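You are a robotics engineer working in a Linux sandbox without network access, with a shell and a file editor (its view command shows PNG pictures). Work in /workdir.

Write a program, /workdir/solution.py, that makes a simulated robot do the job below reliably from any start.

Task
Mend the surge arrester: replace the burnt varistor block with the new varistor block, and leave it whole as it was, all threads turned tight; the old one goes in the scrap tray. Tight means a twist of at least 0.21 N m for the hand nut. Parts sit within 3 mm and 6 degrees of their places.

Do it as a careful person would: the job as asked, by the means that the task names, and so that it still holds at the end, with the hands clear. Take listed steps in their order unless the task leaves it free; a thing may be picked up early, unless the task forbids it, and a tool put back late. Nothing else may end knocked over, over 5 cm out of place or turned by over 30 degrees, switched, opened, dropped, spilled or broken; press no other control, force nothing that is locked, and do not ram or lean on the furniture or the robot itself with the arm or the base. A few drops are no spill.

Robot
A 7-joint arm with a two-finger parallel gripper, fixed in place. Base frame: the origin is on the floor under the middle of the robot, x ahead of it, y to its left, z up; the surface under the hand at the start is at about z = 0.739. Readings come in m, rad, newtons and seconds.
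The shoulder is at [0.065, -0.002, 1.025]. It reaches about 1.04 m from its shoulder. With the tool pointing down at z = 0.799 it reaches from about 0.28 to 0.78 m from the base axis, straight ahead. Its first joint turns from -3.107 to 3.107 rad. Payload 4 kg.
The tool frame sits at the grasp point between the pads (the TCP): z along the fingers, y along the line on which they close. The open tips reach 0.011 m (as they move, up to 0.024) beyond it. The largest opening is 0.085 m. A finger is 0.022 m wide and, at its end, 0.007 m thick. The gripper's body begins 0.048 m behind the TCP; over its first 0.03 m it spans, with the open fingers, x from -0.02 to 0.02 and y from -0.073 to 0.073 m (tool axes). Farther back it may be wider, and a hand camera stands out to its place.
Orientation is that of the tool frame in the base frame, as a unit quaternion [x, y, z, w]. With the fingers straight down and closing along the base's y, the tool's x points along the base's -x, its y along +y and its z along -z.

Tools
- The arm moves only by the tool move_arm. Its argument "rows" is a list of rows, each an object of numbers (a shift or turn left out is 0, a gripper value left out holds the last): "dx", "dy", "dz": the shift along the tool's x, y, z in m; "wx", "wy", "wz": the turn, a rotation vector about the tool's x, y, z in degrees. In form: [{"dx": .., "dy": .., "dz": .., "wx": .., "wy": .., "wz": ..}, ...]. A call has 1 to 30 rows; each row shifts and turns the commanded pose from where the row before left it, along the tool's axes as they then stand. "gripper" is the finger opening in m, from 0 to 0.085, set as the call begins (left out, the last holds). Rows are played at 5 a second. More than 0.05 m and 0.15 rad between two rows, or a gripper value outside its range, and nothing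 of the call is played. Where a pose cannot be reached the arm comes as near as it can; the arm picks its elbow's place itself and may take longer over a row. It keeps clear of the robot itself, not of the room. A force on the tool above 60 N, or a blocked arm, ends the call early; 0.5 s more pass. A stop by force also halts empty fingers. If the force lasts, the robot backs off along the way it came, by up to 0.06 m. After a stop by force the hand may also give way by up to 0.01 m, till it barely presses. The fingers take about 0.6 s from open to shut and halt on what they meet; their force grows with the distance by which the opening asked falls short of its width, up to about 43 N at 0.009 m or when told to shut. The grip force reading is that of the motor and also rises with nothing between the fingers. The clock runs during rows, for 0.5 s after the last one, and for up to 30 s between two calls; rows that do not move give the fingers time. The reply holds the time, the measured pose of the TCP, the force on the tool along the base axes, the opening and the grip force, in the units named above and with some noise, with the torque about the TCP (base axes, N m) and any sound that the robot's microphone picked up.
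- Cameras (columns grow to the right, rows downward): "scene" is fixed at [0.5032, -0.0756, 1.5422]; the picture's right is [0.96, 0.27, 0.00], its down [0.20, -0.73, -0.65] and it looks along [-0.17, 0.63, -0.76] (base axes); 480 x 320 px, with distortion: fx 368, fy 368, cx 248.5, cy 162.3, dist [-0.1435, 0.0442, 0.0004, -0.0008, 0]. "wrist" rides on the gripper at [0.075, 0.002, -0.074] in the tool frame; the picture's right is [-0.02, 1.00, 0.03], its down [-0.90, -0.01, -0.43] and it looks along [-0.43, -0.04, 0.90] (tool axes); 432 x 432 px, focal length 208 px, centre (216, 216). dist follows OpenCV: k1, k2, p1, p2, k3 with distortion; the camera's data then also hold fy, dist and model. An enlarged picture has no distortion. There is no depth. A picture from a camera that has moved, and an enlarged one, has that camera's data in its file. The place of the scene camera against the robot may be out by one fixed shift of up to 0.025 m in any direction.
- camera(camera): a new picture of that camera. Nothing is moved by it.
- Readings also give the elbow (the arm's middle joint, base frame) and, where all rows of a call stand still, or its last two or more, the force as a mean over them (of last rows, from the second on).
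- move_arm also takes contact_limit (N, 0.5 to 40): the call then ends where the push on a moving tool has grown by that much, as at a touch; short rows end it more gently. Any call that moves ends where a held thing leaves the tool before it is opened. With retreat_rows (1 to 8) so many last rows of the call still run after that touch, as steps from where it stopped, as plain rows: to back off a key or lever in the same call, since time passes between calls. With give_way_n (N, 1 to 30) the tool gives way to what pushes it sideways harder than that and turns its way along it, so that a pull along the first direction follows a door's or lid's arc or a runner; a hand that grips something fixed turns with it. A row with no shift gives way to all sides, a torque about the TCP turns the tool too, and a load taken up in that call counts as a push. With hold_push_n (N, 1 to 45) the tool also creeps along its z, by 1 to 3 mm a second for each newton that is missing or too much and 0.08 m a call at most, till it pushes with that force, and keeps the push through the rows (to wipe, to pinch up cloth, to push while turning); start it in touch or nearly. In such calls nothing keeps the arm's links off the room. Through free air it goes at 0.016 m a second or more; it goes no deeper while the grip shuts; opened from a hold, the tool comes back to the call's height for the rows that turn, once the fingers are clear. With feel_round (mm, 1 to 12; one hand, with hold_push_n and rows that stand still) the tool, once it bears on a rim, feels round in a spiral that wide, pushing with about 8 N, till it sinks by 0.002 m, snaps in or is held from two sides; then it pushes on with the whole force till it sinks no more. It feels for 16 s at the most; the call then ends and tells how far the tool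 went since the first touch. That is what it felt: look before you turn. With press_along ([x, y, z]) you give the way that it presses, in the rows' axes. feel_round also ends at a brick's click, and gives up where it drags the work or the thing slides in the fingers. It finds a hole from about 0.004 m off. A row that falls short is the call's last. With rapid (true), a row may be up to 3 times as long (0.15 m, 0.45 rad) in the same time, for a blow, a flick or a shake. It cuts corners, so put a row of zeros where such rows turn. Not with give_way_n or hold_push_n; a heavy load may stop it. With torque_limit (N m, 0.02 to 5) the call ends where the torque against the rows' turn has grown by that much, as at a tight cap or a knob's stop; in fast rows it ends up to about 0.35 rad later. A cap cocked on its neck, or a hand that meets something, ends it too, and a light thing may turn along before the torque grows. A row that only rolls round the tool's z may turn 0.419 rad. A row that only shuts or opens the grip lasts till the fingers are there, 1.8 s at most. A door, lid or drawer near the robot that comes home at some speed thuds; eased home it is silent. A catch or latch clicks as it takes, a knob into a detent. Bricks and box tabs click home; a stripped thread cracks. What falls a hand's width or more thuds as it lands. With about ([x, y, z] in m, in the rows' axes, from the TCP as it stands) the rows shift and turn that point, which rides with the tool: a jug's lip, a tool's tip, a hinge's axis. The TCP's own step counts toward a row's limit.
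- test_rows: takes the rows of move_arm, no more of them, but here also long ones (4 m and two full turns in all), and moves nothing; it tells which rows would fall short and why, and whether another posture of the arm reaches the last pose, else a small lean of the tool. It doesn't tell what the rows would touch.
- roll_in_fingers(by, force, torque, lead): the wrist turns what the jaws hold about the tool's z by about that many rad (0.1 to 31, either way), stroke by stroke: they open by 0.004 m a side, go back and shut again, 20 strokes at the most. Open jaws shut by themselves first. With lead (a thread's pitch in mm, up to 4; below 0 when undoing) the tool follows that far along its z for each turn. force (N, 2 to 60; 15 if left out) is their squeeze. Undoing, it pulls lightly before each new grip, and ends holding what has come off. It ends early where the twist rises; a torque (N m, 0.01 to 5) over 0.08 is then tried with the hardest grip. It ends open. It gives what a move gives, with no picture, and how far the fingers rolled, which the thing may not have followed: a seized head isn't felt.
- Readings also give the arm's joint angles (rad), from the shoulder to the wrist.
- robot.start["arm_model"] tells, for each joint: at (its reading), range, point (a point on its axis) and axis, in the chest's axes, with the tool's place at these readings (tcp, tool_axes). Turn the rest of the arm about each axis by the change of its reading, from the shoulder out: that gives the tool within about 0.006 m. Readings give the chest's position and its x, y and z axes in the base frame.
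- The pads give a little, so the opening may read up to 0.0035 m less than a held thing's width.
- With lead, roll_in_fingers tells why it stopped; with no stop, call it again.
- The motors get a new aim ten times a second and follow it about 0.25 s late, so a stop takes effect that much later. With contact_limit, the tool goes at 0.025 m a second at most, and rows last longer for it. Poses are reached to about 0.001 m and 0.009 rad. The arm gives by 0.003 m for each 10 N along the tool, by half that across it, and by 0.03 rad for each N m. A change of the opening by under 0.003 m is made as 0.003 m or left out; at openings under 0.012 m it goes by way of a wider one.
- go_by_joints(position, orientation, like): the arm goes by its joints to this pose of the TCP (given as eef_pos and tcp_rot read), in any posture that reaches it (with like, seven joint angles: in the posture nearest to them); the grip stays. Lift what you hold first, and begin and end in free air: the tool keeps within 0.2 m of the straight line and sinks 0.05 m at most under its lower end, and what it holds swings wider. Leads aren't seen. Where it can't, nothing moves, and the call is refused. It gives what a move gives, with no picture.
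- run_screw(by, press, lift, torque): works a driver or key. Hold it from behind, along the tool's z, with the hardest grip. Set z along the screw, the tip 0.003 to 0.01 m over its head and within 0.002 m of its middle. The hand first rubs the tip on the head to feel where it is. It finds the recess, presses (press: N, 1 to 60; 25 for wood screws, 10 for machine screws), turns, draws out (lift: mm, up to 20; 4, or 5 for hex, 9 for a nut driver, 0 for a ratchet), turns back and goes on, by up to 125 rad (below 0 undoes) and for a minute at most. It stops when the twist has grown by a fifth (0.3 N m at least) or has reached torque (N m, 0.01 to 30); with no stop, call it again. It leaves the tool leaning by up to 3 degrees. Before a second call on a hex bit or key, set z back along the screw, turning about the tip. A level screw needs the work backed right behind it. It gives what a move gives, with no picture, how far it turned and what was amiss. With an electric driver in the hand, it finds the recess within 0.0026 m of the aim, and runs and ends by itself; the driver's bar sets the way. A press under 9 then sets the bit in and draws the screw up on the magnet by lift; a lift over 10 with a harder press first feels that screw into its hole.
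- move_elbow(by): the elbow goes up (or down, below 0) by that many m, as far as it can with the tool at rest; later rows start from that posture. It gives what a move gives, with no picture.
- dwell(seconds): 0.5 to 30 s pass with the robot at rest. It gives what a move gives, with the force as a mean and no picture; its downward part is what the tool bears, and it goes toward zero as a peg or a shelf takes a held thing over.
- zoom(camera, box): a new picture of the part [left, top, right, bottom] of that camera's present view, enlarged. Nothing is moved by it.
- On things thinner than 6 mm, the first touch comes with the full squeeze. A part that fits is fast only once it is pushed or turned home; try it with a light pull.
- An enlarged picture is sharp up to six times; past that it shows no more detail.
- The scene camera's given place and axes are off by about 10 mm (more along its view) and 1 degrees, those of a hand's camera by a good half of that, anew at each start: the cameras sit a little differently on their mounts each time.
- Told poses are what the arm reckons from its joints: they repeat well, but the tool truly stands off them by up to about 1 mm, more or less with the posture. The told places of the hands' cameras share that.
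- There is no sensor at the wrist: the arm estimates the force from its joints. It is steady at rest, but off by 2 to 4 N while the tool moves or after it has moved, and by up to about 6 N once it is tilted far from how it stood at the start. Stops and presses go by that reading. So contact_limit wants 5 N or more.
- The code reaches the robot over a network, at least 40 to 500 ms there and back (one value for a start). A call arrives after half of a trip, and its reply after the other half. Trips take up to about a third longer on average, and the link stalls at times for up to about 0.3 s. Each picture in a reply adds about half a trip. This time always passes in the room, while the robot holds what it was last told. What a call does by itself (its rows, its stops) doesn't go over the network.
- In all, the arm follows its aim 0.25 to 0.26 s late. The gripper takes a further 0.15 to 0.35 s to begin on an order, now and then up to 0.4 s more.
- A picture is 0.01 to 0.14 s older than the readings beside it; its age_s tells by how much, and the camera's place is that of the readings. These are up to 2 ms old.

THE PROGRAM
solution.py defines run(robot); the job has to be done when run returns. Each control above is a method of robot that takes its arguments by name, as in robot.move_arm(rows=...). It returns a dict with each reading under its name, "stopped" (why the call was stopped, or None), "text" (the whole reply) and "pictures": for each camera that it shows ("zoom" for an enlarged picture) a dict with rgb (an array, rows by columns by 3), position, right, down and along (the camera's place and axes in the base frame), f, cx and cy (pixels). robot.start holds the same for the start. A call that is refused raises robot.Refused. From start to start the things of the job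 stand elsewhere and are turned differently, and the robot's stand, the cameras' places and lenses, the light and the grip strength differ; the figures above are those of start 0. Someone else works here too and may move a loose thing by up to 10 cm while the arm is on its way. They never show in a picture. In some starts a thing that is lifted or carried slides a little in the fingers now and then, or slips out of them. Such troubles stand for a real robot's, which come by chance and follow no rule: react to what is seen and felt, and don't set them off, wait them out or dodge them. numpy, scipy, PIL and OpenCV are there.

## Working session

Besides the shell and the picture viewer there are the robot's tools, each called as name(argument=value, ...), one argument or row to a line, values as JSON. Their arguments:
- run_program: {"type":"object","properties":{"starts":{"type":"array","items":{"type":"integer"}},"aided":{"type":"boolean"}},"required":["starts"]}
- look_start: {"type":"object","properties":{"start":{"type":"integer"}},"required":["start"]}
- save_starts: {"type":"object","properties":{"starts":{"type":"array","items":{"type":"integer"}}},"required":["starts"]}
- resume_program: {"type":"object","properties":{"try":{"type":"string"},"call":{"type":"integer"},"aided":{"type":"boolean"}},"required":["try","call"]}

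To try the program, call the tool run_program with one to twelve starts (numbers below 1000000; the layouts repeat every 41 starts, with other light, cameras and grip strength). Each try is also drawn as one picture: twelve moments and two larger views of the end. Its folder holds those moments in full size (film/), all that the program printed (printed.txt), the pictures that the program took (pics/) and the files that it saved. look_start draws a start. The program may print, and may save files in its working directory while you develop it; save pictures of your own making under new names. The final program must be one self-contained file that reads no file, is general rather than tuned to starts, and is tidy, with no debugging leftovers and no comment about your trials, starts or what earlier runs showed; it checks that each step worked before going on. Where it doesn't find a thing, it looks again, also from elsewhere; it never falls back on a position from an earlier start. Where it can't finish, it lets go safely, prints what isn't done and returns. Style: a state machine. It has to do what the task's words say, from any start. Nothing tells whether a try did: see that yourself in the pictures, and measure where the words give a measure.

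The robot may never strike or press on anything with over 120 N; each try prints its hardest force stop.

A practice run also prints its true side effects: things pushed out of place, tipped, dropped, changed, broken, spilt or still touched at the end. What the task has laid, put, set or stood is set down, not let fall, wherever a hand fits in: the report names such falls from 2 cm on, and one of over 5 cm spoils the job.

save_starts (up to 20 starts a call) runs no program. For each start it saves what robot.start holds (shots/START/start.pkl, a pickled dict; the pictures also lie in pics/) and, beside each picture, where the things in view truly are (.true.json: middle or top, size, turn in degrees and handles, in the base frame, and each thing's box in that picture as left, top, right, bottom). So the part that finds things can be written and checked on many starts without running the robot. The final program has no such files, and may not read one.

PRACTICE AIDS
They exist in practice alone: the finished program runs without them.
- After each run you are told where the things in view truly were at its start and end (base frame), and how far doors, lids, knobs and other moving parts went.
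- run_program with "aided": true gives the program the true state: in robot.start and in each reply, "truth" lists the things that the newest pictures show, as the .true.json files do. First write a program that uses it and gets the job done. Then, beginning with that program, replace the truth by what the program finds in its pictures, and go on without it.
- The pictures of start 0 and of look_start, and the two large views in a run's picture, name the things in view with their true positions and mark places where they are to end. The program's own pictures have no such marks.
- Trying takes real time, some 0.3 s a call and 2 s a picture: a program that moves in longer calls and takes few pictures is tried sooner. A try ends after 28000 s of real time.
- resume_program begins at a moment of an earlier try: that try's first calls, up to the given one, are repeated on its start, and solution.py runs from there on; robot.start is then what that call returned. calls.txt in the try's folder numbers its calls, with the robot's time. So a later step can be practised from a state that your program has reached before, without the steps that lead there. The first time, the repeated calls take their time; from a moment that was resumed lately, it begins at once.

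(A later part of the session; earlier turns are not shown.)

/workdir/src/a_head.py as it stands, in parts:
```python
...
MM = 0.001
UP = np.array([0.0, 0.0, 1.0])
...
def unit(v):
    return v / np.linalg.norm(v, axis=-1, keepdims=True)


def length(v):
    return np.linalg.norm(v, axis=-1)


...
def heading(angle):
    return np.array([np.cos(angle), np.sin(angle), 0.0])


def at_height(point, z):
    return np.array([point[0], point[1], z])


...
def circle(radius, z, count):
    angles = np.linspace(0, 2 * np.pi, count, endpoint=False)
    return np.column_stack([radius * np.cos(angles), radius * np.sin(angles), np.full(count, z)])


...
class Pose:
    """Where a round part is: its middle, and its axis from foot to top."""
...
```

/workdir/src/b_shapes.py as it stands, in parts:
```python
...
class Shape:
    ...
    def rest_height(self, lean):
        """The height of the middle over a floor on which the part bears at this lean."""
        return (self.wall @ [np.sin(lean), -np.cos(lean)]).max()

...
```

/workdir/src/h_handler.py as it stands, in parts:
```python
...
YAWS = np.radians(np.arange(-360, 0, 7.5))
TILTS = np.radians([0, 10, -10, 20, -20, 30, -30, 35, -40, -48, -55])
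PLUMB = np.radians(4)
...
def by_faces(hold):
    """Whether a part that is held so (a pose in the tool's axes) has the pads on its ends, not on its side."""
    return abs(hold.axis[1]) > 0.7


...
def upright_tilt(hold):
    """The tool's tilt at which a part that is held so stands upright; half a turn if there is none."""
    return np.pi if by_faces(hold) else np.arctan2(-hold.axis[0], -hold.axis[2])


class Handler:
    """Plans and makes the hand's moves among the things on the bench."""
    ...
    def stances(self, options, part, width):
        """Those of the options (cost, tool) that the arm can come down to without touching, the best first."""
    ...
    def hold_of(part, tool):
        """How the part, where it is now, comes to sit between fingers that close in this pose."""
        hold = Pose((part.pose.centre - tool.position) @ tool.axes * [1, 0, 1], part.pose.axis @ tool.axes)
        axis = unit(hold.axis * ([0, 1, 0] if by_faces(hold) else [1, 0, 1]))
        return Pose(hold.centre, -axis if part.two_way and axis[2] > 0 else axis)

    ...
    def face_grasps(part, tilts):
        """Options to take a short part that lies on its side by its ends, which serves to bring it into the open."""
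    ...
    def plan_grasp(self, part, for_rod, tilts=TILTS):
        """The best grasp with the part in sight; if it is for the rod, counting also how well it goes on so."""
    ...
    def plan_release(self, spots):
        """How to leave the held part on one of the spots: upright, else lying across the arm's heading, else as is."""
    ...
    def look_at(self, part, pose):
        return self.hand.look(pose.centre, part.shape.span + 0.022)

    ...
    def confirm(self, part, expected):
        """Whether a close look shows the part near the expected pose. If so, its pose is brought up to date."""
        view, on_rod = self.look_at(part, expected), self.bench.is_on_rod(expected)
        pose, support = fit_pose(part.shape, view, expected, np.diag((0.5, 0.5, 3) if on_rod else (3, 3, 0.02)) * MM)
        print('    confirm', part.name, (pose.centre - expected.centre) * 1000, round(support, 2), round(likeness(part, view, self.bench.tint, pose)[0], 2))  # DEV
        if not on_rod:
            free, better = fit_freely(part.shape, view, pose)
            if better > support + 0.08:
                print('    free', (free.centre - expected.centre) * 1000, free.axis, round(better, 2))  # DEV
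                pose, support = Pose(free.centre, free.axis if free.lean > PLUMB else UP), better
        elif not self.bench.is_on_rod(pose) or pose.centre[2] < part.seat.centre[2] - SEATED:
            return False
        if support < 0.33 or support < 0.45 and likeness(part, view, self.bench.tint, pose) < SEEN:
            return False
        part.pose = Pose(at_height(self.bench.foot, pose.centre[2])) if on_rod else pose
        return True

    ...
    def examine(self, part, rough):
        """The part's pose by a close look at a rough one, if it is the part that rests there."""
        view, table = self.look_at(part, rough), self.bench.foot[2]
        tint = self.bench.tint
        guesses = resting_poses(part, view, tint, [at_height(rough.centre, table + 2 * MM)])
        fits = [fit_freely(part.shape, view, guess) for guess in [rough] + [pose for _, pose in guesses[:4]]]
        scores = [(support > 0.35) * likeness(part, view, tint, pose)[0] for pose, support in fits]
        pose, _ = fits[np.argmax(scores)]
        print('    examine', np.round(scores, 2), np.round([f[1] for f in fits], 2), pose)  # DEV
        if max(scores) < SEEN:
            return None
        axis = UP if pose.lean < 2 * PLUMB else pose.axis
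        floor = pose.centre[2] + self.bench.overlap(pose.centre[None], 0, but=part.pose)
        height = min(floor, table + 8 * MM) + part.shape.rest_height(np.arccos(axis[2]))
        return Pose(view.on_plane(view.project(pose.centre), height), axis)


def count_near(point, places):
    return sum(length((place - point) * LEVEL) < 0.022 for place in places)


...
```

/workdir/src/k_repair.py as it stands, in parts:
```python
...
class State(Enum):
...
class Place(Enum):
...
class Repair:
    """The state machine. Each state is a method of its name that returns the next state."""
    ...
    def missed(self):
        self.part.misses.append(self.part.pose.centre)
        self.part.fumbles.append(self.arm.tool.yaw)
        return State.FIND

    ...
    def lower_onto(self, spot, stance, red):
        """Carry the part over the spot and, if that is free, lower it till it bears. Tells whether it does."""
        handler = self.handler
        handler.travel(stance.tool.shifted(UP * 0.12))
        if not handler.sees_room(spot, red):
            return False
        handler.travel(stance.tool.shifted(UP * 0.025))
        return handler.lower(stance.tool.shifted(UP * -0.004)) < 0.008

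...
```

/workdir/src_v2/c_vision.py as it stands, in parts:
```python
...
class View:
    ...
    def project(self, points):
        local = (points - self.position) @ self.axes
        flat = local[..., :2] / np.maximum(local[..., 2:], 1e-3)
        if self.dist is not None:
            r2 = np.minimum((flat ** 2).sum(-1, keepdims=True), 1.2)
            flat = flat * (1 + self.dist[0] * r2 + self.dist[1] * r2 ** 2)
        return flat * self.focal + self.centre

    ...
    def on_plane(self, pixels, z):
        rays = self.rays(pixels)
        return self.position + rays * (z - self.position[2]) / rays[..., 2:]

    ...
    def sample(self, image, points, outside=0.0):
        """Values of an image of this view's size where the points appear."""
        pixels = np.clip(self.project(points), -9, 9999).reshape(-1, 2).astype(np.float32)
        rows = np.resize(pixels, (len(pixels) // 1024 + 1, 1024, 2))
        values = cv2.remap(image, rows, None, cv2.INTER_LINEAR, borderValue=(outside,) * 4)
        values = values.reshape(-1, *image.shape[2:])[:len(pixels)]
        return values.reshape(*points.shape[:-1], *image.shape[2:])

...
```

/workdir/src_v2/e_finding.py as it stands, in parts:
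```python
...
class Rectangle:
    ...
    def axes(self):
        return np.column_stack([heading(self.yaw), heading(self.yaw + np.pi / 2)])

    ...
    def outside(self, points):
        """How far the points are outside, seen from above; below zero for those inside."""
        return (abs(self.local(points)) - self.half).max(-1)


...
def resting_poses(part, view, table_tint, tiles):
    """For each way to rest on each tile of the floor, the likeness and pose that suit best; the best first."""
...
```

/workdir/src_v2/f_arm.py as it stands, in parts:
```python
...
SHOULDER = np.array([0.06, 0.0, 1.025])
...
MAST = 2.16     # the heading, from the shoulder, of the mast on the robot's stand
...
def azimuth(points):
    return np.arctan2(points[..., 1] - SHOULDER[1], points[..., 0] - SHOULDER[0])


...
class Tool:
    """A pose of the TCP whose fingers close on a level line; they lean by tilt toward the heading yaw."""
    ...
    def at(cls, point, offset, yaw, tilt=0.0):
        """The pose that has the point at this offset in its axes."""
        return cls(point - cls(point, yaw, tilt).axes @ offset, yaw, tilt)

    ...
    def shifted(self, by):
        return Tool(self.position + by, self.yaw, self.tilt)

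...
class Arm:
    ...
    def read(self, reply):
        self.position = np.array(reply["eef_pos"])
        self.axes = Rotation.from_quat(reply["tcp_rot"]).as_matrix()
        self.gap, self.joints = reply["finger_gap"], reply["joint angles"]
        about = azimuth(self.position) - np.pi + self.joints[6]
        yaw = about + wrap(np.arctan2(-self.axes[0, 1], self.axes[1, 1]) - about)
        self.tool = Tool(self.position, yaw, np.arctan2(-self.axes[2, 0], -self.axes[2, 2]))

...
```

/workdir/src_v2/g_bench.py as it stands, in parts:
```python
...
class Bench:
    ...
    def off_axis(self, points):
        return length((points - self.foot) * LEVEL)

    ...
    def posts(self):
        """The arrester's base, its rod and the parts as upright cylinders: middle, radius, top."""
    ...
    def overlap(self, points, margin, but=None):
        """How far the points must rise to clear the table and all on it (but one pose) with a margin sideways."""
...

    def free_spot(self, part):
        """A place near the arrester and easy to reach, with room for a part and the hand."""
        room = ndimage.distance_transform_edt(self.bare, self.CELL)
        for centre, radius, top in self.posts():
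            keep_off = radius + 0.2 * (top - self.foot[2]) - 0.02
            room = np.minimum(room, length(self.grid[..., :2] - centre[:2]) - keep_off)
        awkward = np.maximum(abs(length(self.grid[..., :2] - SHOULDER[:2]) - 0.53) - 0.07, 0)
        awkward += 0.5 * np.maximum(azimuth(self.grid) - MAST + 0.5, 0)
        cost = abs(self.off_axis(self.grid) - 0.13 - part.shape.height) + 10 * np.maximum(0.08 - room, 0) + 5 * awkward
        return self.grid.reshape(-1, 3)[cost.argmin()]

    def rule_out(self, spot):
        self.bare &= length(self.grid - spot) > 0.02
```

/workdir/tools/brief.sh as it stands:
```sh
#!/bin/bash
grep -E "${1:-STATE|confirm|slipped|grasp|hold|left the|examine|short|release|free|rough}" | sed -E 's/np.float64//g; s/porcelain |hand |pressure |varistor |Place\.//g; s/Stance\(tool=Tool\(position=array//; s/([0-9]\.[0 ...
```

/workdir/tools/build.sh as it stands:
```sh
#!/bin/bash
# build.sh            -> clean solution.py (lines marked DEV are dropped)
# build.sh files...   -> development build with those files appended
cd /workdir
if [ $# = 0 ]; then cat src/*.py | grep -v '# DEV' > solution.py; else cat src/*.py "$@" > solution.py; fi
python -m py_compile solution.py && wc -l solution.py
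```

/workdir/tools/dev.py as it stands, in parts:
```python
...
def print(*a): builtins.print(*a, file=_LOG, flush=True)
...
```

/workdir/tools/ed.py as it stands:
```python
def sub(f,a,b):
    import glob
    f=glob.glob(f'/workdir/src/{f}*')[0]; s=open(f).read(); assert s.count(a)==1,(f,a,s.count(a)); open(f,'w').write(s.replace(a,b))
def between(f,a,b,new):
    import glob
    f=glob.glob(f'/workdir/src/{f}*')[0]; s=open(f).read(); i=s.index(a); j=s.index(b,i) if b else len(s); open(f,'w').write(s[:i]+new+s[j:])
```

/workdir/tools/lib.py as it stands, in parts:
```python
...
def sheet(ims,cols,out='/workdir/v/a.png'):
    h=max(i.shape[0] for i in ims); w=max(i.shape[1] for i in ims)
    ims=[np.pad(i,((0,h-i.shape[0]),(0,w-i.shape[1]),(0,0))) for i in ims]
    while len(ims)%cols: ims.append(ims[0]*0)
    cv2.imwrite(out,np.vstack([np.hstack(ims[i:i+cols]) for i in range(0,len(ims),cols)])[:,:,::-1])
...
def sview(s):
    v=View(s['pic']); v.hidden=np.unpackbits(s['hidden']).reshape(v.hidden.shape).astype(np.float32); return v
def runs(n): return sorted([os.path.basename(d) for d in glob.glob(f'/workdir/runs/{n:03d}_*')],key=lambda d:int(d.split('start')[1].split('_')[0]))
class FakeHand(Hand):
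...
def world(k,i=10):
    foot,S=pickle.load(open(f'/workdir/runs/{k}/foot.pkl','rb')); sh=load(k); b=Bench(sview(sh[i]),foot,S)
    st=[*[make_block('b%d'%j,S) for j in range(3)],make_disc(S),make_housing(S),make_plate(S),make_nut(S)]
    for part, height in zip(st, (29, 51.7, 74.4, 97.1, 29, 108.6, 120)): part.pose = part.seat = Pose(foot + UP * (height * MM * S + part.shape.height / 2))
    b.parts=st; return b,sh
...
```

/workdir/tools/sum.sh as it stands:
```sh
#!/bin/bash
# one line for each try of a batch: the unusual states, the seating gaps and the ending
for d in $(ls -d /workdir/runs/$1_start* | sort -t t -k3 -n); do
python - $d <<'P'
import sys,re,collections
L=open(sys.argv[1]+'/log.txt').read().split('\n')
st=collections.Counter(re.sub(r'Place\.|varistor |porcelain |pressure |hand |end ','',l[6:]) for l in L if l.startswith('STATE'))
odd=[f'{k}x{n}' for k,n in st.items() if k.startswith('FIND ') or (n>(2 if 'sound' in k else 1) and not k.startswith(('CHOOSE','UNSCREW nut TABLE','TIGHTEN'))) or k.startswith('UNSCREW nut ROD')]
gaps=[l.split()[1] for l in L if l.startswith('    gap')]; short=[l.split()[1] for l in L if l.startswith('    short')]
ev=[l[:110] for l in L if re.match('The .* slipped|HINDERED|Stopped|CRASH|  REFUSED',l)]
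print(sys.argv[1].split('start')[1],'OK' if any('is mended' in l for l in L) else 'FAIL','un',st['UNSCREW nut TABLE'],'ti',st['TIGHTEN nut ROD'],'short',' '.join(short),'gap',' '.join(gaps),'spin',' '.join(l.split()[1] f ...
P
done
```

```bash
cd /workdir && cat > tools/spots.py <<'P'
import sys; sys.path.insert(0,'/workdir/tools')
from lib import *
def free_spot(self, part, w, far):
    room = ndimage.distance_transform_edt(self.bare, self.CELL)
    for centre, radius, top in self.posts():
        keep_off = radius + 0.2 * (top - self.foot[2]) - 0.02
        room = np.minimum(room, length(self.grid[..., :2] - centre[:2]) - keep_off)
    awkward = np.maximum(abs(length(self.grid[..., :2] - SHOULDER[:2]) - 0.53) - 0.07, 0)
    awkward += 0.5 * np.maximum(azimuth(self.grid) - MAST + 0.5, 0)
    cost = abs(self.off_axis(self.grid) - 0.13 - part.shape.height) + 10 * np.maximum(0.08 - room, 0) + 5 * awkward + w*np.maximum(far-self.inland,0)
    return self.grid.reshape(-1, 3)[cost.argmin()], self.inland.ravel()[cost.argmin()]
ims=[]
for k in runs(29):
    b,sh=world(k); b.inland=ndimage.distance_transform_edt(b.top.find_simplex(b.grid[...,:2])>=0,b.CELL)
    v=sview(sh[10]); im=np.ascontiguousarray(v.sample(v.rgb,b.grid).astype(np.uint8)); im[b.inland==0]//=2; out=[]
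    for w,far,col in ((0,0,(255,255,0)),(2,0.2,(0,0,255))):
        for p in b.parts: p.pose=p.seat
        e=[]
        for p in b.parts[:0:-1]:
            p.pose=None; s,d=free_spot(b,p,w,far); p.pose=Pose(s+UP*p.shape.height/2); e.append(f'{d*100:.0f}/{b.off_axis(s)*100:.0f}')
            c=((s-b.grid[0,0])/b.CELL).astype(int); cv2.circle(im,(c[1],c[0]),int(p.shape.radius/b.CELL),col,3)
        out.append(' '.join(e))
    print(k[-3:],' | '.join(out)); ims.append(cv2.resize(im,(280,280),interpolation=cv2.INTER_AREA))
sheet(ims,4)
P
rm -f v/a.png; python tools/spots.py
```

```text
221 9/15 9/16 9/22 11/19 18/33 11/14 | 13/17 11/17 19/33 9/14 9/16 9/25
222 22/16 10/16 15/21 12/17 10/24 10/14 | 22/16 19/23 15/18 15/17 10/15 13/31
223 9/15 23/15 8/27 7/36 9/15 6/19 | 23/15 9/14 9/27 20/18 21/12 20/15
224 9/15 19/16 9/22 8/30 28/15 16/25 | 20/16 12/17 14/23 28/15 9/15 27/17
225 9/15 9/15 13/21 8/19 8/32 13/15 | 16/18 11/17 12/26 9/14 10/16 23/19
226 9/15 19/16 10/21 12/17 9/15 12/30 | 19/16 12/17 15/24 12/17 9/15 9/15
227 10/15 22/15 9/21 10/14 13/17 19/19 | 22/15 17/16 19/23 14/16 10/16 10/15
228 10/15 21/15 9/21 11/16 17/23 10/14 | 21/15 17/23 13/18 10/14 12/16 10/14
229 9/17 17/17 8/22 8/29 7/35 8/39 | 17/17 11/17 11/25 11/14 24/17 19/13
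230 16/16 10/17 8/23 14/16 8/29 8/35 | 16/16 14/16 10/24 11/18 21/14 8/32
231 9/15 11/16 10/23 12/28 7/17 13/34 | 13/16 10/14 12/27 9/24 12/36 7/18
232 8/15 9/16 8/17 8/23 6/24 5/19 | 10/17 8/15 7/18 26/18 8/24 16/17
```

View /workdir/v/a.png

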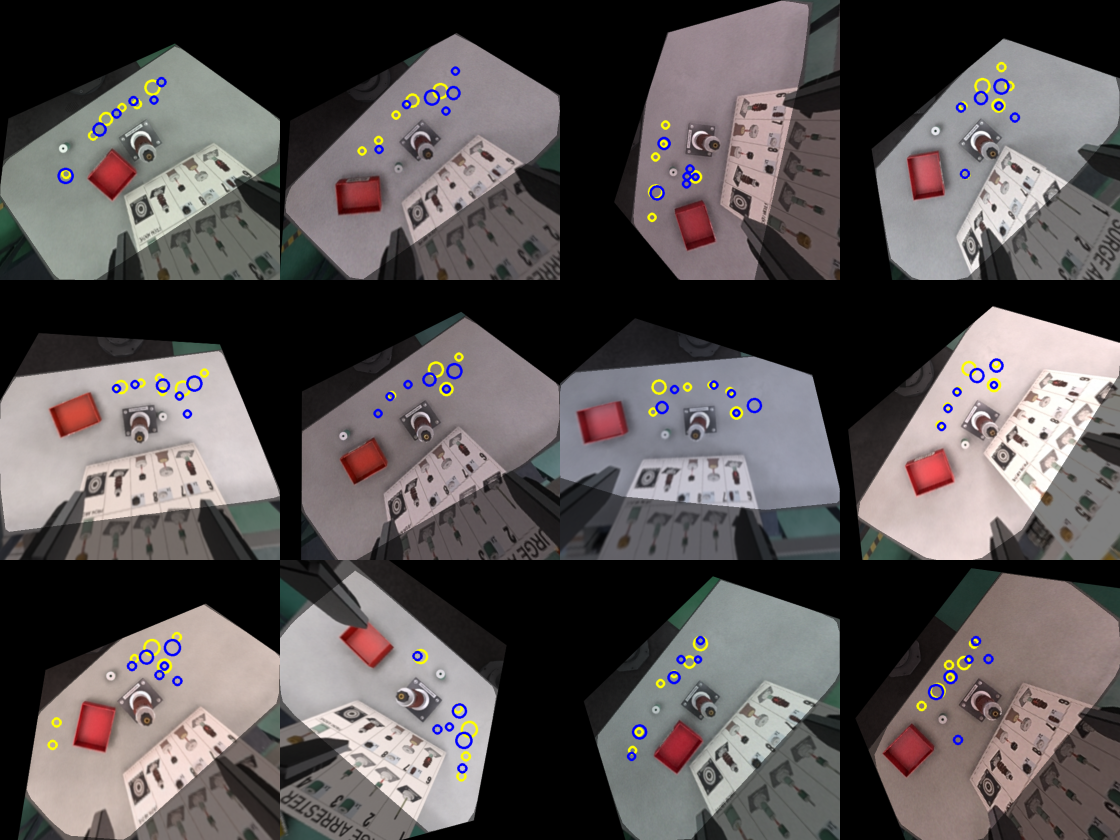

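```bash
cd /workdir && python - <<'P'
import sys; sys.path.insert(0,'tools')
from ed import *
between('g_','    def free_spot(','    def rule_out(','''    def free_spot(self, part):
        """A place with room for a part and the hand: easy to reach, near the arrester, far from the table's edge."""
        cramped = np.maximum(0.08 - ndimage.distance_transform_edt(self.bare, self.CELL), 0)
        for centre, radius, top in self.posts():
            keep_off = radius + 0.2 * (top - self.foot[2]) + 0.06
            cramped += np.maximum(keep_off - length(self.grid[..., :2] - centre[:2]), 0)
        awkward = np.maximum(abs(length(self.grid[..., :2] - SHOULDER[:2]) - 0.54) - 0.08, 0)
        awkward += 0.5 * np.maximum(azimuth(self.grid) - MAST + 0.5, 0)
        inland = ndimage.distance_transform_edt(self.top.find_simplex(self.grid[..., :2]) >= 0, self.CELL)
        distant = abs(self.off_axis(self.grid) - 0.13 - part.shape.height)
        cost = 10 * cramped + 5 * awkward + distant - np.minimum(inland, 0.2)
        return self.grid.reshape(-1, 3)[cost.argmin()]

''')
s=open('tools/spots.py').read()
s=s.replace("p.pose=None; s,d=free_spot(b,p,w,far);","p.pose=None; s,d=free_spot(b,p,w,far); s=b.free_spot(p) if w else s; d=b.inland[tuple(np.round((s-b.grid[0,0])/b.CELL).astype(int)[:2])];")
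open('tools/spots.py','w').write(s)
P
rm -f v/a.png; python tools/spots.py
```

```text
221 9/15 9/16 9/22 11/19 18/33 11/14 | 15/17 9/14 11/19 10/16 20/34 10/25
222 22/16 10/16 15/21 12/17 10/24 10/14 | 24/15 16/17 21/22 15/17 10/16 11/26
223 9/15 23/15 8/27 7/36 9/15 6/19 | 23/15 9/14 8/27 7/37 9/15 18/20
224 9/15 19/16 9/22 8/30 28/15 16/25 | 20/15 13/17 16/23 9/15 29/15 8/33
225 9/15 9/15 13/21 8/19 8/32 13/15 | 18/19 12/17 13/26 9/14 10/16 30/15
226 9/15 19/16 10/21 12/17 9/15 12/30 | 21/16 14/17 17/23 12/17 9/15 9/15
227 10/15 22/15 9/21 10/14 13/17 19/19 | 24/15 17/16 20/22 14/16 10/15 10/16
228 10/15 21/15 9/21 11/16 17/23 10/14 | 23/15 15/16 20/22 10/15 11/16 9/25
229 9/17 17/17 8/22 8/29 7/35 8/39 | 19/16 12/17 13/24 7/18 7/35 26/17
230 16/16 10/17 8/23 14/16 8/29 8/35 | 16/16 11/18 10/24 13/17 8/32 9/18
231 9/15 11/16 10/23 12/28 7/17 13/34 | 14/16 9/14 10/24 10/15 12/28 13/34
232 8/15 9/16 8/17 8/23 6/24 5/19 | 11/17 8/15 8/25 7/18 26/18 18/17
```

View /workdir/v/a.png

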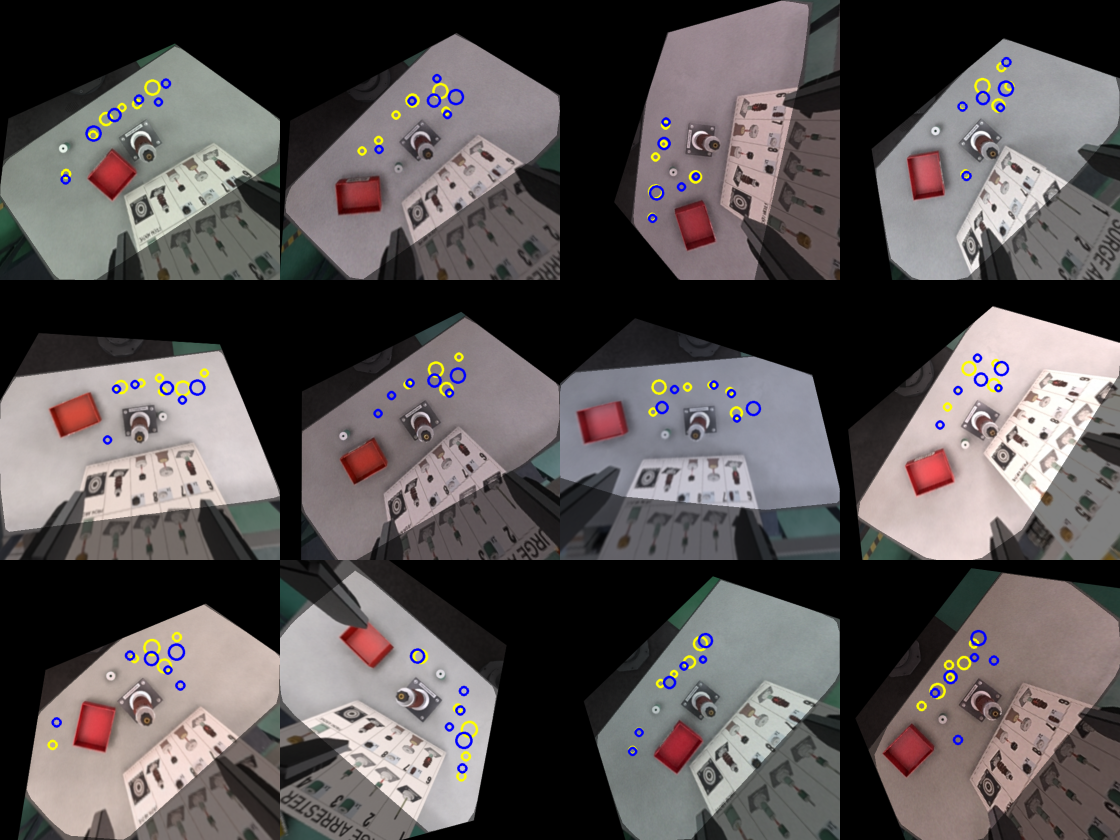

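```bash
cd /workdir && python - <<'P'
import sys; sys.path.insert(0,'tools')
from ed import *
sub('g_','''        return self.grid.reshape(-1, 3)[cost.argmin()]
''','''        return self.grid[self.bare][cost[self.bare].argmin()]
''')
sub('k_','stance.tool.shifted(UP * 0.12)','stance.tool.shifted(UP * 0.095)')
from lib import *
import time
b,sh=world('029_start222'); h=Handler(FakeHand(),b); nut=b.parts[-1]
for c in ([0.4715,0.5735,0.7495],[0.478,0.577,0.7495]):
  for f in ([],[-4.26]):
    nut.pose=Pose(np.array(c),unit(np.array([0.656,-0.753,0.02]))); nut.fumbles=f; t=time.time()
    g=h.plan_grasp(nut,True); print(g, by_faces(h.hold_of(nut,g.tool)), round(time.time()-t,1), b.leaflet.outside(nut.pose.centre))
h.part,h.hold=nut,h.hold_of(nut,g.tool); nut.pose=None; s=b.free_spot(nut); r=h.plan_release([s]); print(r, r.tool.yaw-azimuth(s))
nut.pose=Pose(r.tool.position+r.tool.axes@h.hold.centre-UP*.003, r.tool.axes@h.hold.axis); nut.fumbles=[]; print(h.plan_grasp(nut,True))
P
cat > tools/inj_face.py <<'P'


# ---- dev: the nut and a block are laid on their side, and then taken by their faces; a neighbour is misremembered
_pg, _pr, _sd, _ch = Handler.plan_grasp, Handler.plan_release, Repair.set_down, Repair.choose
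_stage = Counter()
def _pg2(self, part, for_rod, tilts=TILTS):
    if _stage[part.name] == 1: _stage[part.name] = 2; return _pg(self, part, False, np.radians([35]))
    if _stage[part.name] == 3:
        _stage[part.name] = 4
        g = next(self.stances(self.face_grasps(part, tilts), part, part.shape.height), None); print('FACE', g is not None)
        if g: _stage[part.name] = 3; return g
    return _pg(self, part, for_rod, tilts)
def _pr2(self, spots):
    if by_faces(self.hold): _stage[self.part.name] = 4
    if _stage[self.part.name] != 2: return _pr(self, spots)
    _stage[self.part.name] = 3
    m = spots[0] + UP * (self.part.shape.radius + 3 * MM)
    return next(self.stances([(0, Tool.at(m, self.hold.centre, azimuth(m) + t, upright_tilt(self.hold) - np.pi / 2)) for t in YAWS], self.part, self.part.shape.width), None)
def _sd2(self):
    s = _sd(self)
    if s is State.CHOOSE and self.part.name in ('hand nut', 'sound varistor block', 'pressure disc') and not _stage[self.part.name]:
        _stage[self.part.name] = 1; return State.PICK_UP
    return s
def _ch2(self):
    s = _ch(self)
    if self.goal is Place.ROD:
        if _stage['review']: return State.DONE
        _stage['review'] = 1; h = self.to_fit[2]; h.pose = Pose(h.pose.centre + 0.05 * heading(azimuth(h.pose.centre))); return self.missed()
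    return s
Handler.plan_grasp, Handler.plan_release, Repair.set_down, Repair.choose = _pg2, _pr2, _sd2, _ch2
P
tools/build.sh tools/dev.py tools/inj_face.py
```

```text
Stance(tool=Tool(position=array([0.48, 0.57, 0.77]), yaw=np.float64(-4.12662521234289), tilt=np.float64(0.5235987755982988)), gap=np.float64(0.03628799999999989), cost=np.float64(27.89409327701398)) False 0.5 0.017545946011132033
Stance(tool=Tool(position=array([0.47, 0.57, 0.77]), yaw=np.float64(-2.4249291916484186), tilt=np.float64(-0.17453292519943295)), gap=np.float64(0.037887999999999936), cost=np.float64(29.173012844208753)) True 0.4 0.017545946011132033
Stance(tool=Tool(position=array([0.48, 0.57, 0.77]), yaw=np.float64(-2.4249291916484186), tilt=np.float64(-0.17453292519943295)), gap=np.float64(0.03188799999999993), cost=np.float64(30.172097062247445)) True 0.9 0.010363709688870543
Stance(tool=Tool(position=array([0.48, 0.57, 0.77]), yaw=np.float64(-2.4249291916484186), tilt=np.float64(-0.17453292519943295)), gap=np.float64(0.03188799999999993), cost=np.float64(30.172097062247445)) True 0.9 0.010363709688870543
Stance(tool=Tool(position=array([0.33, 0.55, 0.77]), yaw=np.float64(-2.027674218671244), tilt=0.0), gap=np.float64(0.037887999999999936), cost=np.float64(60.42831853071796)) -3.141592653589793
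Stance(tool=Tool(position=array([0.34, 0.55, 0.76]), yaw=np.float64(-3.336671157666991), tilt=np.float64(0.6108652381980153)), gap=np.float64(0.04828799999999989), cost=np.float64(15.084898995766729))
1630 solution.py
```

run_program(
  starts=[263,267,269,270],
  aided=true,
)

```text
start 263: the program ran to its end; ended at 585 s after 247 calls; force stops 0; side effects: none; picture: runs/030_start263/film.png
truly, at the start (base frame, m): varistor block middle [0.535, 0.351, 0.748], turned 132.0 degrees; porcelain housing middle [0.432, 0.437, 0.807], turned -45.0 degrees; end plate middle [0.432, 0.437, 0.855], turned -45.0 degrees; hand nut middle [0.432, 0.437, 0.87], turned 112.0 degrees; scrap tray top [0.638, 0.2, 0.74], turned -85.0 degrees
truly, at the end (base frame, m): varistor block middle [0.432, 0.437, 0.778], turned -45.0 degrees; varistor block middle [0.432, 0.437, 0.801], turned -45.0 degrees; varistor block middle [0.432, 0.437, 0.825], turned 130.0 degrees; pressure disc middle [0.471, 0.275, 0.742], turned -61.0 degrees; porcelain housing middle [0.252, 0.572, 0.777], turned -24.0 degrees; end plate middle [0.273, 0.486, 0.742], turned -28.0 degrees; hand nut middle [0.324, 0.542, 0.745], turned 134.0 degrees; burnt varistor block middle [0.641, 0.199, 0.752], turned -76.0 degrees; scrap tray top [0.638, 0.2, 0.74], turned -85.0 degrees; leaflet middle [0.613, 0.576, 0.864], turned -49.0 degrees; scrap tray middle [0.638, 0.2, 0.752], turned -85.0 degrees

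start 267: the program ran to its end; ended at 829 s after 357 calls; force stops 0; side effects: none; picture: runs/030_start267/film.png
truly, at the start (base frame, m): varistor block middle [0.524, 0.126, 0.753], turned -150.0 degrees; porcelain housing middle [0.471, 0.421, 0.812], turned -55.0 degrees; end plate middle [0.471, 0.421, 0.859], turned -55.0 degrees; hand nut middle [0.471, 0.421, 0.873], turned -55.0 degrees; scrap tray top [0.622, 0.203, 0.745], turned -60.0 degrees; scrap tray middle [0.622, 0.203, 0.756], turned -60.0 degrees; leaflet middle [0.694, 0.487, 0.867], turned -48.0 degrees
truly, at the end (base frame, m): varistor block middle [0.47, 0.422, 0.782], turned -90.0 degrees; varistor block middle [0.365, 0.332, 0.753], turned -54.0 degrees; varistor block middle [0.319, 0.398, 0.753], turned -65.0 degrees; pressure disc middle [0.453, 0.256, 0.747], turned -50.0 degrees; porcelain housing middle [0.304, 0.572, 0.782], turned -33.0 degrees; hand nut middle [0.374, 0.536, 0.75], turned 57.0 degrees; burnt varistor block middle [0.626, 0.205, 0.757], turned -82.0 degrees; scrap tray top [0.622, 0.203, 0.745], turned -60.0 degrees; leaflet middle [0.694, 0.487, 0.867], turned -48.0 degrees; scrap tray middle [0.622, 0.203, 0.756], turned -60.0 degrees

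start 269: the program ran to its end; ended at 800 s after 349 calls; force stops 0; side effects: none; picture: runs/030_start269/film.png
truly, at the start (base frame, m): varistor block middle [0.382, 0.471, 0.742], turned -59.0 degrees; porcelain housing middle [0.293, 0.533, 0.799], turned -32.0 degrees; end plate middle [0.293, 0.533, 0.846], turned -32.0 degrees; hand nut middle [0.293, 0.533, 0.86], turned -32.0 degrees; scrap tray top [0.49, 0.336, 0.734], turned -69.0 degrees; scrap tray middle [0.49, 0.336, 0.745], turned -69.0 degrees
truly, at the end (base frame, m): varistor block middle [0.294, 0.533, 0.771], turned 139.0 degrees; varistor block middle [0.041, 0.521, 0.742], turned -7.0 degrees; varistor block middle [0.306, 0.373, 0.742], turned -49.0 degrees; pressure disc middle [0.165, 0.449, 0.736], turned 2.0 degrees; porcelain housing middle [0.075, 0.619, 0.77], turned -10.0 degrees; end plate middle [0.129, 0.53, 0.736], turned -16.0 degrees; burnt varistor block middle [0.491, 0.337, 0.746], turned -106.0 degrees; scrap tray top [0.49, 0.336, 0.734], turned -69.0 degrees; leaflet middle [0.312, 0.74, 0.86], turned -36.0 degrees; scrap tray middle [0.49, 0.336, 0.745], turned -69.0 degrees

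start 270: the program ran to its end; ended at 877 s after 353 calls; force stops 0; side effects: none; picture: runs/030_start270/film.png
truly, at the start (base frame, m): varistor block middle [0.372, 0.321, 0.75], turned -21.0 degrees; porcelain housing middle [0.472, 0.434, 0.814], turned -48.0 degrees; end plate middle [0.472, 0.434, 0.866], turned -48.0 degrees; hand nut middle [0.472, 0.434, 0.885], turned -120.0 degrees; scrap tray top [0.566, 0.259, 0.741], turned -13.0 degrees
truly, at the end (base frame, m): varistor block middle [0.471, 0.435, 0.782], turned 25.0 degrees; varistor block middle [0.614, 0.085, 0.75], turned -82.0 degrees; pressure disc middle [0.29, 0.4, 0.743], turned -35.0 degrees; porcelain housing middle [0.282, 0.578, 0.782], turned -26.0 degrees; end plate middle [0.308, 0.488, 0.743], turned -31.0 degrees; burnt varistor block middle [0.569, 0.258, 0.754], turned -60.0 degrees; scrap tray top [0.566, 0.259, 0.741], turned -13.0 degrees; scrap tray middle [0.566, 0.259, 0.752], turned -13.0 degrees; leaflet middle [0.699, 0.582, 0.866], turned -49.0 degrees
truly, parts that move: proving unit power switch turns from -18 (shut) to 18 (open) degrees: -18 at the start, -18 to -18 on the way, -18 at the end
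```

```bash
cd /workdir && N=$(ls runs | tail -1 | cut -c1-3); tools/sum.sh $N | sed -E 's/short.*spin/spin/'; grep -c 'FACE True' runs/${N}_*/log.txt; grep -A28 -m1 'FACE True' runs/${N}_start263/log.txt | tools/brief.sh 'STATE|confirm|hold|gripper|free'; awk '/STATE REVIEW/{f=1} f; /STATE PICK_UP/{f=0}' runs/${N}_start263/log.txt | tools/brief.sh | tail -14
```

```text
263 OK un 3 ti 0 spin nan ['PICK_UP nut TABLEx4', 'LIFT nut TABLEx4', 'SET_DOWN nut TABLEx4', 'PICK_UP disc TABLEx4', 'LIFT disc TABLEx4', 'SET_DOWN disc TABLEx4', 'FIND new block RODx1'] [] CPU 38
267 OK un 4 ti 0 spin nan ['PICK_UP nut TABLEx8', 'LIFT nut TABLEx5', 'SET_DOWN nut TABLEx5', 'FIND nut TABLEx1', 'PICK_UP disc TABLEx4', 'LIFT disc TABLEx4', 'SET_DOWN disc TABLEx4', 'PICK_UP sound block TABLEx5', 'LIFT sound block TABLEx5', 'SET_DOWN sound block TABLEx5', 'FIND new block RODx1'] ['The hand nut slipped out of the fingers.'] CPU 53
269 OK un 3 ti 0 spin nan ['PICK_UP nut TABLEx9', 'LIFT nut TABLEx4', 'SET_DOWN nut TABLEx4', 'PICK_UP disc TABLEx4', 'LIFT disc TABLEx4', 'SET_DOWN disc TABLEx4', 'PICK_UP sound block TABLEx5', 'LIFT sound block TABLEx5', 'SET_DOWN sound block TABLEx5', 'FIND new block RODx1'] [] CPU 52
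270 OK un 3 ti 0 spin nan ['PICK_UP nut TABLEx6', 'LIFT nut TABLEx5', 'SET_DOWN nut TABLEx5', 'FIND nut TABLEx1', 'PICK_UP disc TABLEx4', 'LIFT disc TABLEx4', 'SET_DOWN disc TABLEx4', 'PICK_UP sound block TABLEx5', 'LIFT sound block TABLEx5', 'SET_DOWN sound block TABLEx5', 'FIND new block RODx1'] ['The hand nut slipped out of the fingers.'] CPU 56
runs/030_start263/log.txt:2
runs/030_start267/log.txt:3
runs/030_start269/log.txt:3
runs/030_start270/log.txt:4
 70 move_arm 1 {'gripper': 0.038} t 296.2 p [0.307, 0.549, 0.800] F [-2.1, -1.6, -3.4] g 0.038 
 confirm nut [ 0.105 -0.786 -0.001] 0.57 0.6
 75 move_arm 1 {'gripper': 0.006} t 306.0 p [0.325, 0.539, 0.768] F [-1.1, 1.2, 2.5] g 0.017 
STATE LIFT nut TABLE
 hold [-0.540 -0.171 -0.333] 0.51 [-0.018 -0.126 0.755] 0.0 0.51
STATE SET_DOWN nut TABLE
 82 move_arm 1 {'gripper': 0.038} t 316.1 p [0.327, 0.544, 0.768] F [-0.4, 0.4, 1.2] g 0.038 
 confirm nut [ 1.508 2.462 -0.000] 0.55 0.61
STATE PICK_UP nut TABLE
 85 move_arm 1 {'gripper': 0.048} t 319.0 p [0.327, 0.544, 0.808] F [-1.3, 1.5, 0.1] g 0.048 
STATE REVIEW new block ROD
 confirm burnt block [-0.329 -0.619 0.000] 0.79 0.7
 confirm disc [-0.415 -0.171 0.000] 0.82 0.54
 confirm housing [ 2.791 5.653 -0.000] 0.04 0.0
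 rough 0.59 ([0.250, 0.571, 0.779]), ([0., 0., 1.]))
 examine [0.62 0.62 0.56 0. 0. ] [0.69 0.69 0.56 0.11 0.13] ([0.252, 0.571, 0.778 ]), ([-0.001, -0.001, 1. ]))
 confirm housing [ 0.113 -0.344 -0.000] 0.68 0.55
 confirm end plate [-0.284 -0.434 -0.003] 0.71 0.84
 confirm nut [ 0.013 -0.466 -0.001 ] 0.53 0.63
STATE PICK_UP new block ROD
```

```bash
cd /workdir && awk '/STATE PICK_UP hand nut/{n++} n>=3 && n<=9; /STATE CHOOSE hand nut/{exit}' runs/030_start269/log.txt | tools/brief.sh 'STATE|confirm|free|grasp' | head -40; for s in 267 270; do grep -B9 'nut slipped' runs/030_start$s/log.txt | tools/brief.sh 'STATE|hold|gripper|left'; done
```

```text
STATE PICK_UP nut TABLE
 grasp ([0.156, 0.602, 0.758]), yaw=(4.687), tilt=(0.0)), gap=(0.037), cost=(28.401)) 3.28
 confirm nut [-1.374 -1.674 0.002] 0.57 0.64
STATE LIFT nut TABLE
STATE SET_DOWN nut TABLE
 confirm nut [-0.209 -1.474 0.002] 0.55 0.61
STATE PICK_UP nut TABLE
 grasp ([0.140, 0.606, 0.751]), yaw=(-3.300), tilt=(-0.959)), gap=(0.047), cost=(2.575)) -4.74
 confirm nut [ 0.921 0.713 -0.003] 0.47 0.56
 free [ 1.718 0.871 -3.788] [-0.988 0.153 0.014] 0.59
STATE PICK_UP nut TABLE
 grasp ([0.147, 0.606, 0.754]), yaw=(-0.154), tilt=(0.523)), gap=(0.047), cost=(7.487)) -1.58
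 confirm nut [ 9.608 -0.885 0.001] 0.29 0.29
 free [1.383 0.156 4.663 ] [-0.988 0.144 0.047] 0.57
STATE PICK_UP nut TABLE
 grasp ([0.143, 0.607, 0.752]), yaw=(-3.286), tilt=(-0.959)), gap=(0.047), cost=(2.434)) -4.72
 confirm nut [-2.808 0.652 -0.002] 0.41 0.54
 free [-1.671 -0.170 -4.420] [-0.987 0.157 0.011] 0.58
STATE PICK_UP nut TABLE
 grasp ([0.146, 0.606, 0.753]), yaw=(-0.158), tilt=(0.610)), gap=(0.047), cost=(7.068)) -1.59
 confirm nut [ 8.892 -0.847 0.000] 0.26 0.34
 free [1.425 0.061 5.064] [-0.988 0.143 0.038] 0.55
STATE PICK_UP nut TABLE
 grasp ([0.143, 0.607, 0.753]), yaw=(-3.285), tilt=(-0.959)), gap=(0.047), cost=(2.460)) -4.72
 confirm nut [-2.621 0.721 0.000] 0.42 0.54
 free [-1.447 -0.119 -4.841] [-0.987 0.158 0.012] 0.6
STATE PICK_UP nut TABLE
 grasp ([0.143, 0.607 , 0.752]), yaw=(-3.300), tilt=(-0.837)), gap=(0.047), cost=(5.117)) -4.74
 confirm nut [-0.625 0.226 -0.000] 0.6 0.65
STATE LIFT nut TABLE
STATE SET_DOWN nut TABLE
 confirm nut [-4.169 -1.092 0.000] 0.51 0.63
STATE CHOOSE nut TABLE
 104 move_arm 1 {'gripper': 0.016} t 409.1 p [0.361, 0.539, 0.765] F [0.5, -0.7, 1.0] g 0.027 
STATE LIFT nut TABLE
 hold [ 1.614 0.151 -0.352 ] 0.64 [ 1.556 0.164 -0.231] 0.004 0.65
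STATE SET_DOWN nut TABLE
 107 move_arm 30 t 414.4 p [0.361, 0.538, 0.815] F [1.1, -0.4, -0.6] g 0.016 stopped in row 14: the held thing left the tool; the commanded pose is now the measured one 
 78 move_arm 1 {'gripper': 0.008} t 329.4 p [0.350, 0.541, 0.766] F [-0.7, -0.6, 1.4] g 0.019 
STATE LIFT nut TABLE
 hold [ 0.678 -0.77 -2.437] 0.56 [ 1.330 -0.694 -3.083] 0.0 0.63
STATE SET_DOWN nut TABLE
 81 move_arm 8 t 333.8 p [0.352, 0.544, 0.865] F [0.5, 0.1, -1.3] g 0.007 stopped in row 6: the held thing left the tool; the commanded pose is now the measured one 
```

```bash
cd /workdir && python - <<'P'
import sys; sys.path.insert(0,'tools')
from ed import *
sub('h_','''                pose, support = Pose(free.centre, free.axis if free.lean > PLUMB else UP), better
''','''                free = Pose(free.centre, free.axis if free.lean > PLUMB else UP)
                pose, support = self.at_rest(part, view, free, doubt=5 * MM), better
''')
between('h_','''        axis = UP if pose.lean < 2 * PLUMB else pose.axis
''','''

def count_near''','''        return self.at_rest(part, view, Pose(pose.centre, pose.axis if pose.lean > 2 * PLUMB else UP))

    def at_rest(self, part, view, pose, doubt=np.inf):
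        """The pose moved along the line of sight till the part bears, if its height is in doubt by that much."""
        floor = pose.centre[2] + self.bench.overlap(pose.centre[None], 0, but=part.pose)
        height = min(floor, self.bench.foot[2] + 8 * MM) + part.shape.rest_height(pose.lean)
        if abs(height - pose.centre[2]) > doubt:
            return pose
        return Pose(view.on_plane(view.project(pose.centre), height), pose.axis)
''')
sub('h_','''        view, table = self.look_at(part, rough), self.bench.foot[2]
        tint = self.bench.tint
        guesses = resting_poses(part, view, tint, [at_height(rough.centre, table + 2 * MM)])''','''        view, tint = self.look_at(part, rough), self.bench.tint
        guesses = resting_poses(part, view, tint, [at_height(rough.centre, self.bench.foot[2] + 2 * MM)])''')
P
tools/build.sh tools/dev.py
```

```text
1605 solution.py
```

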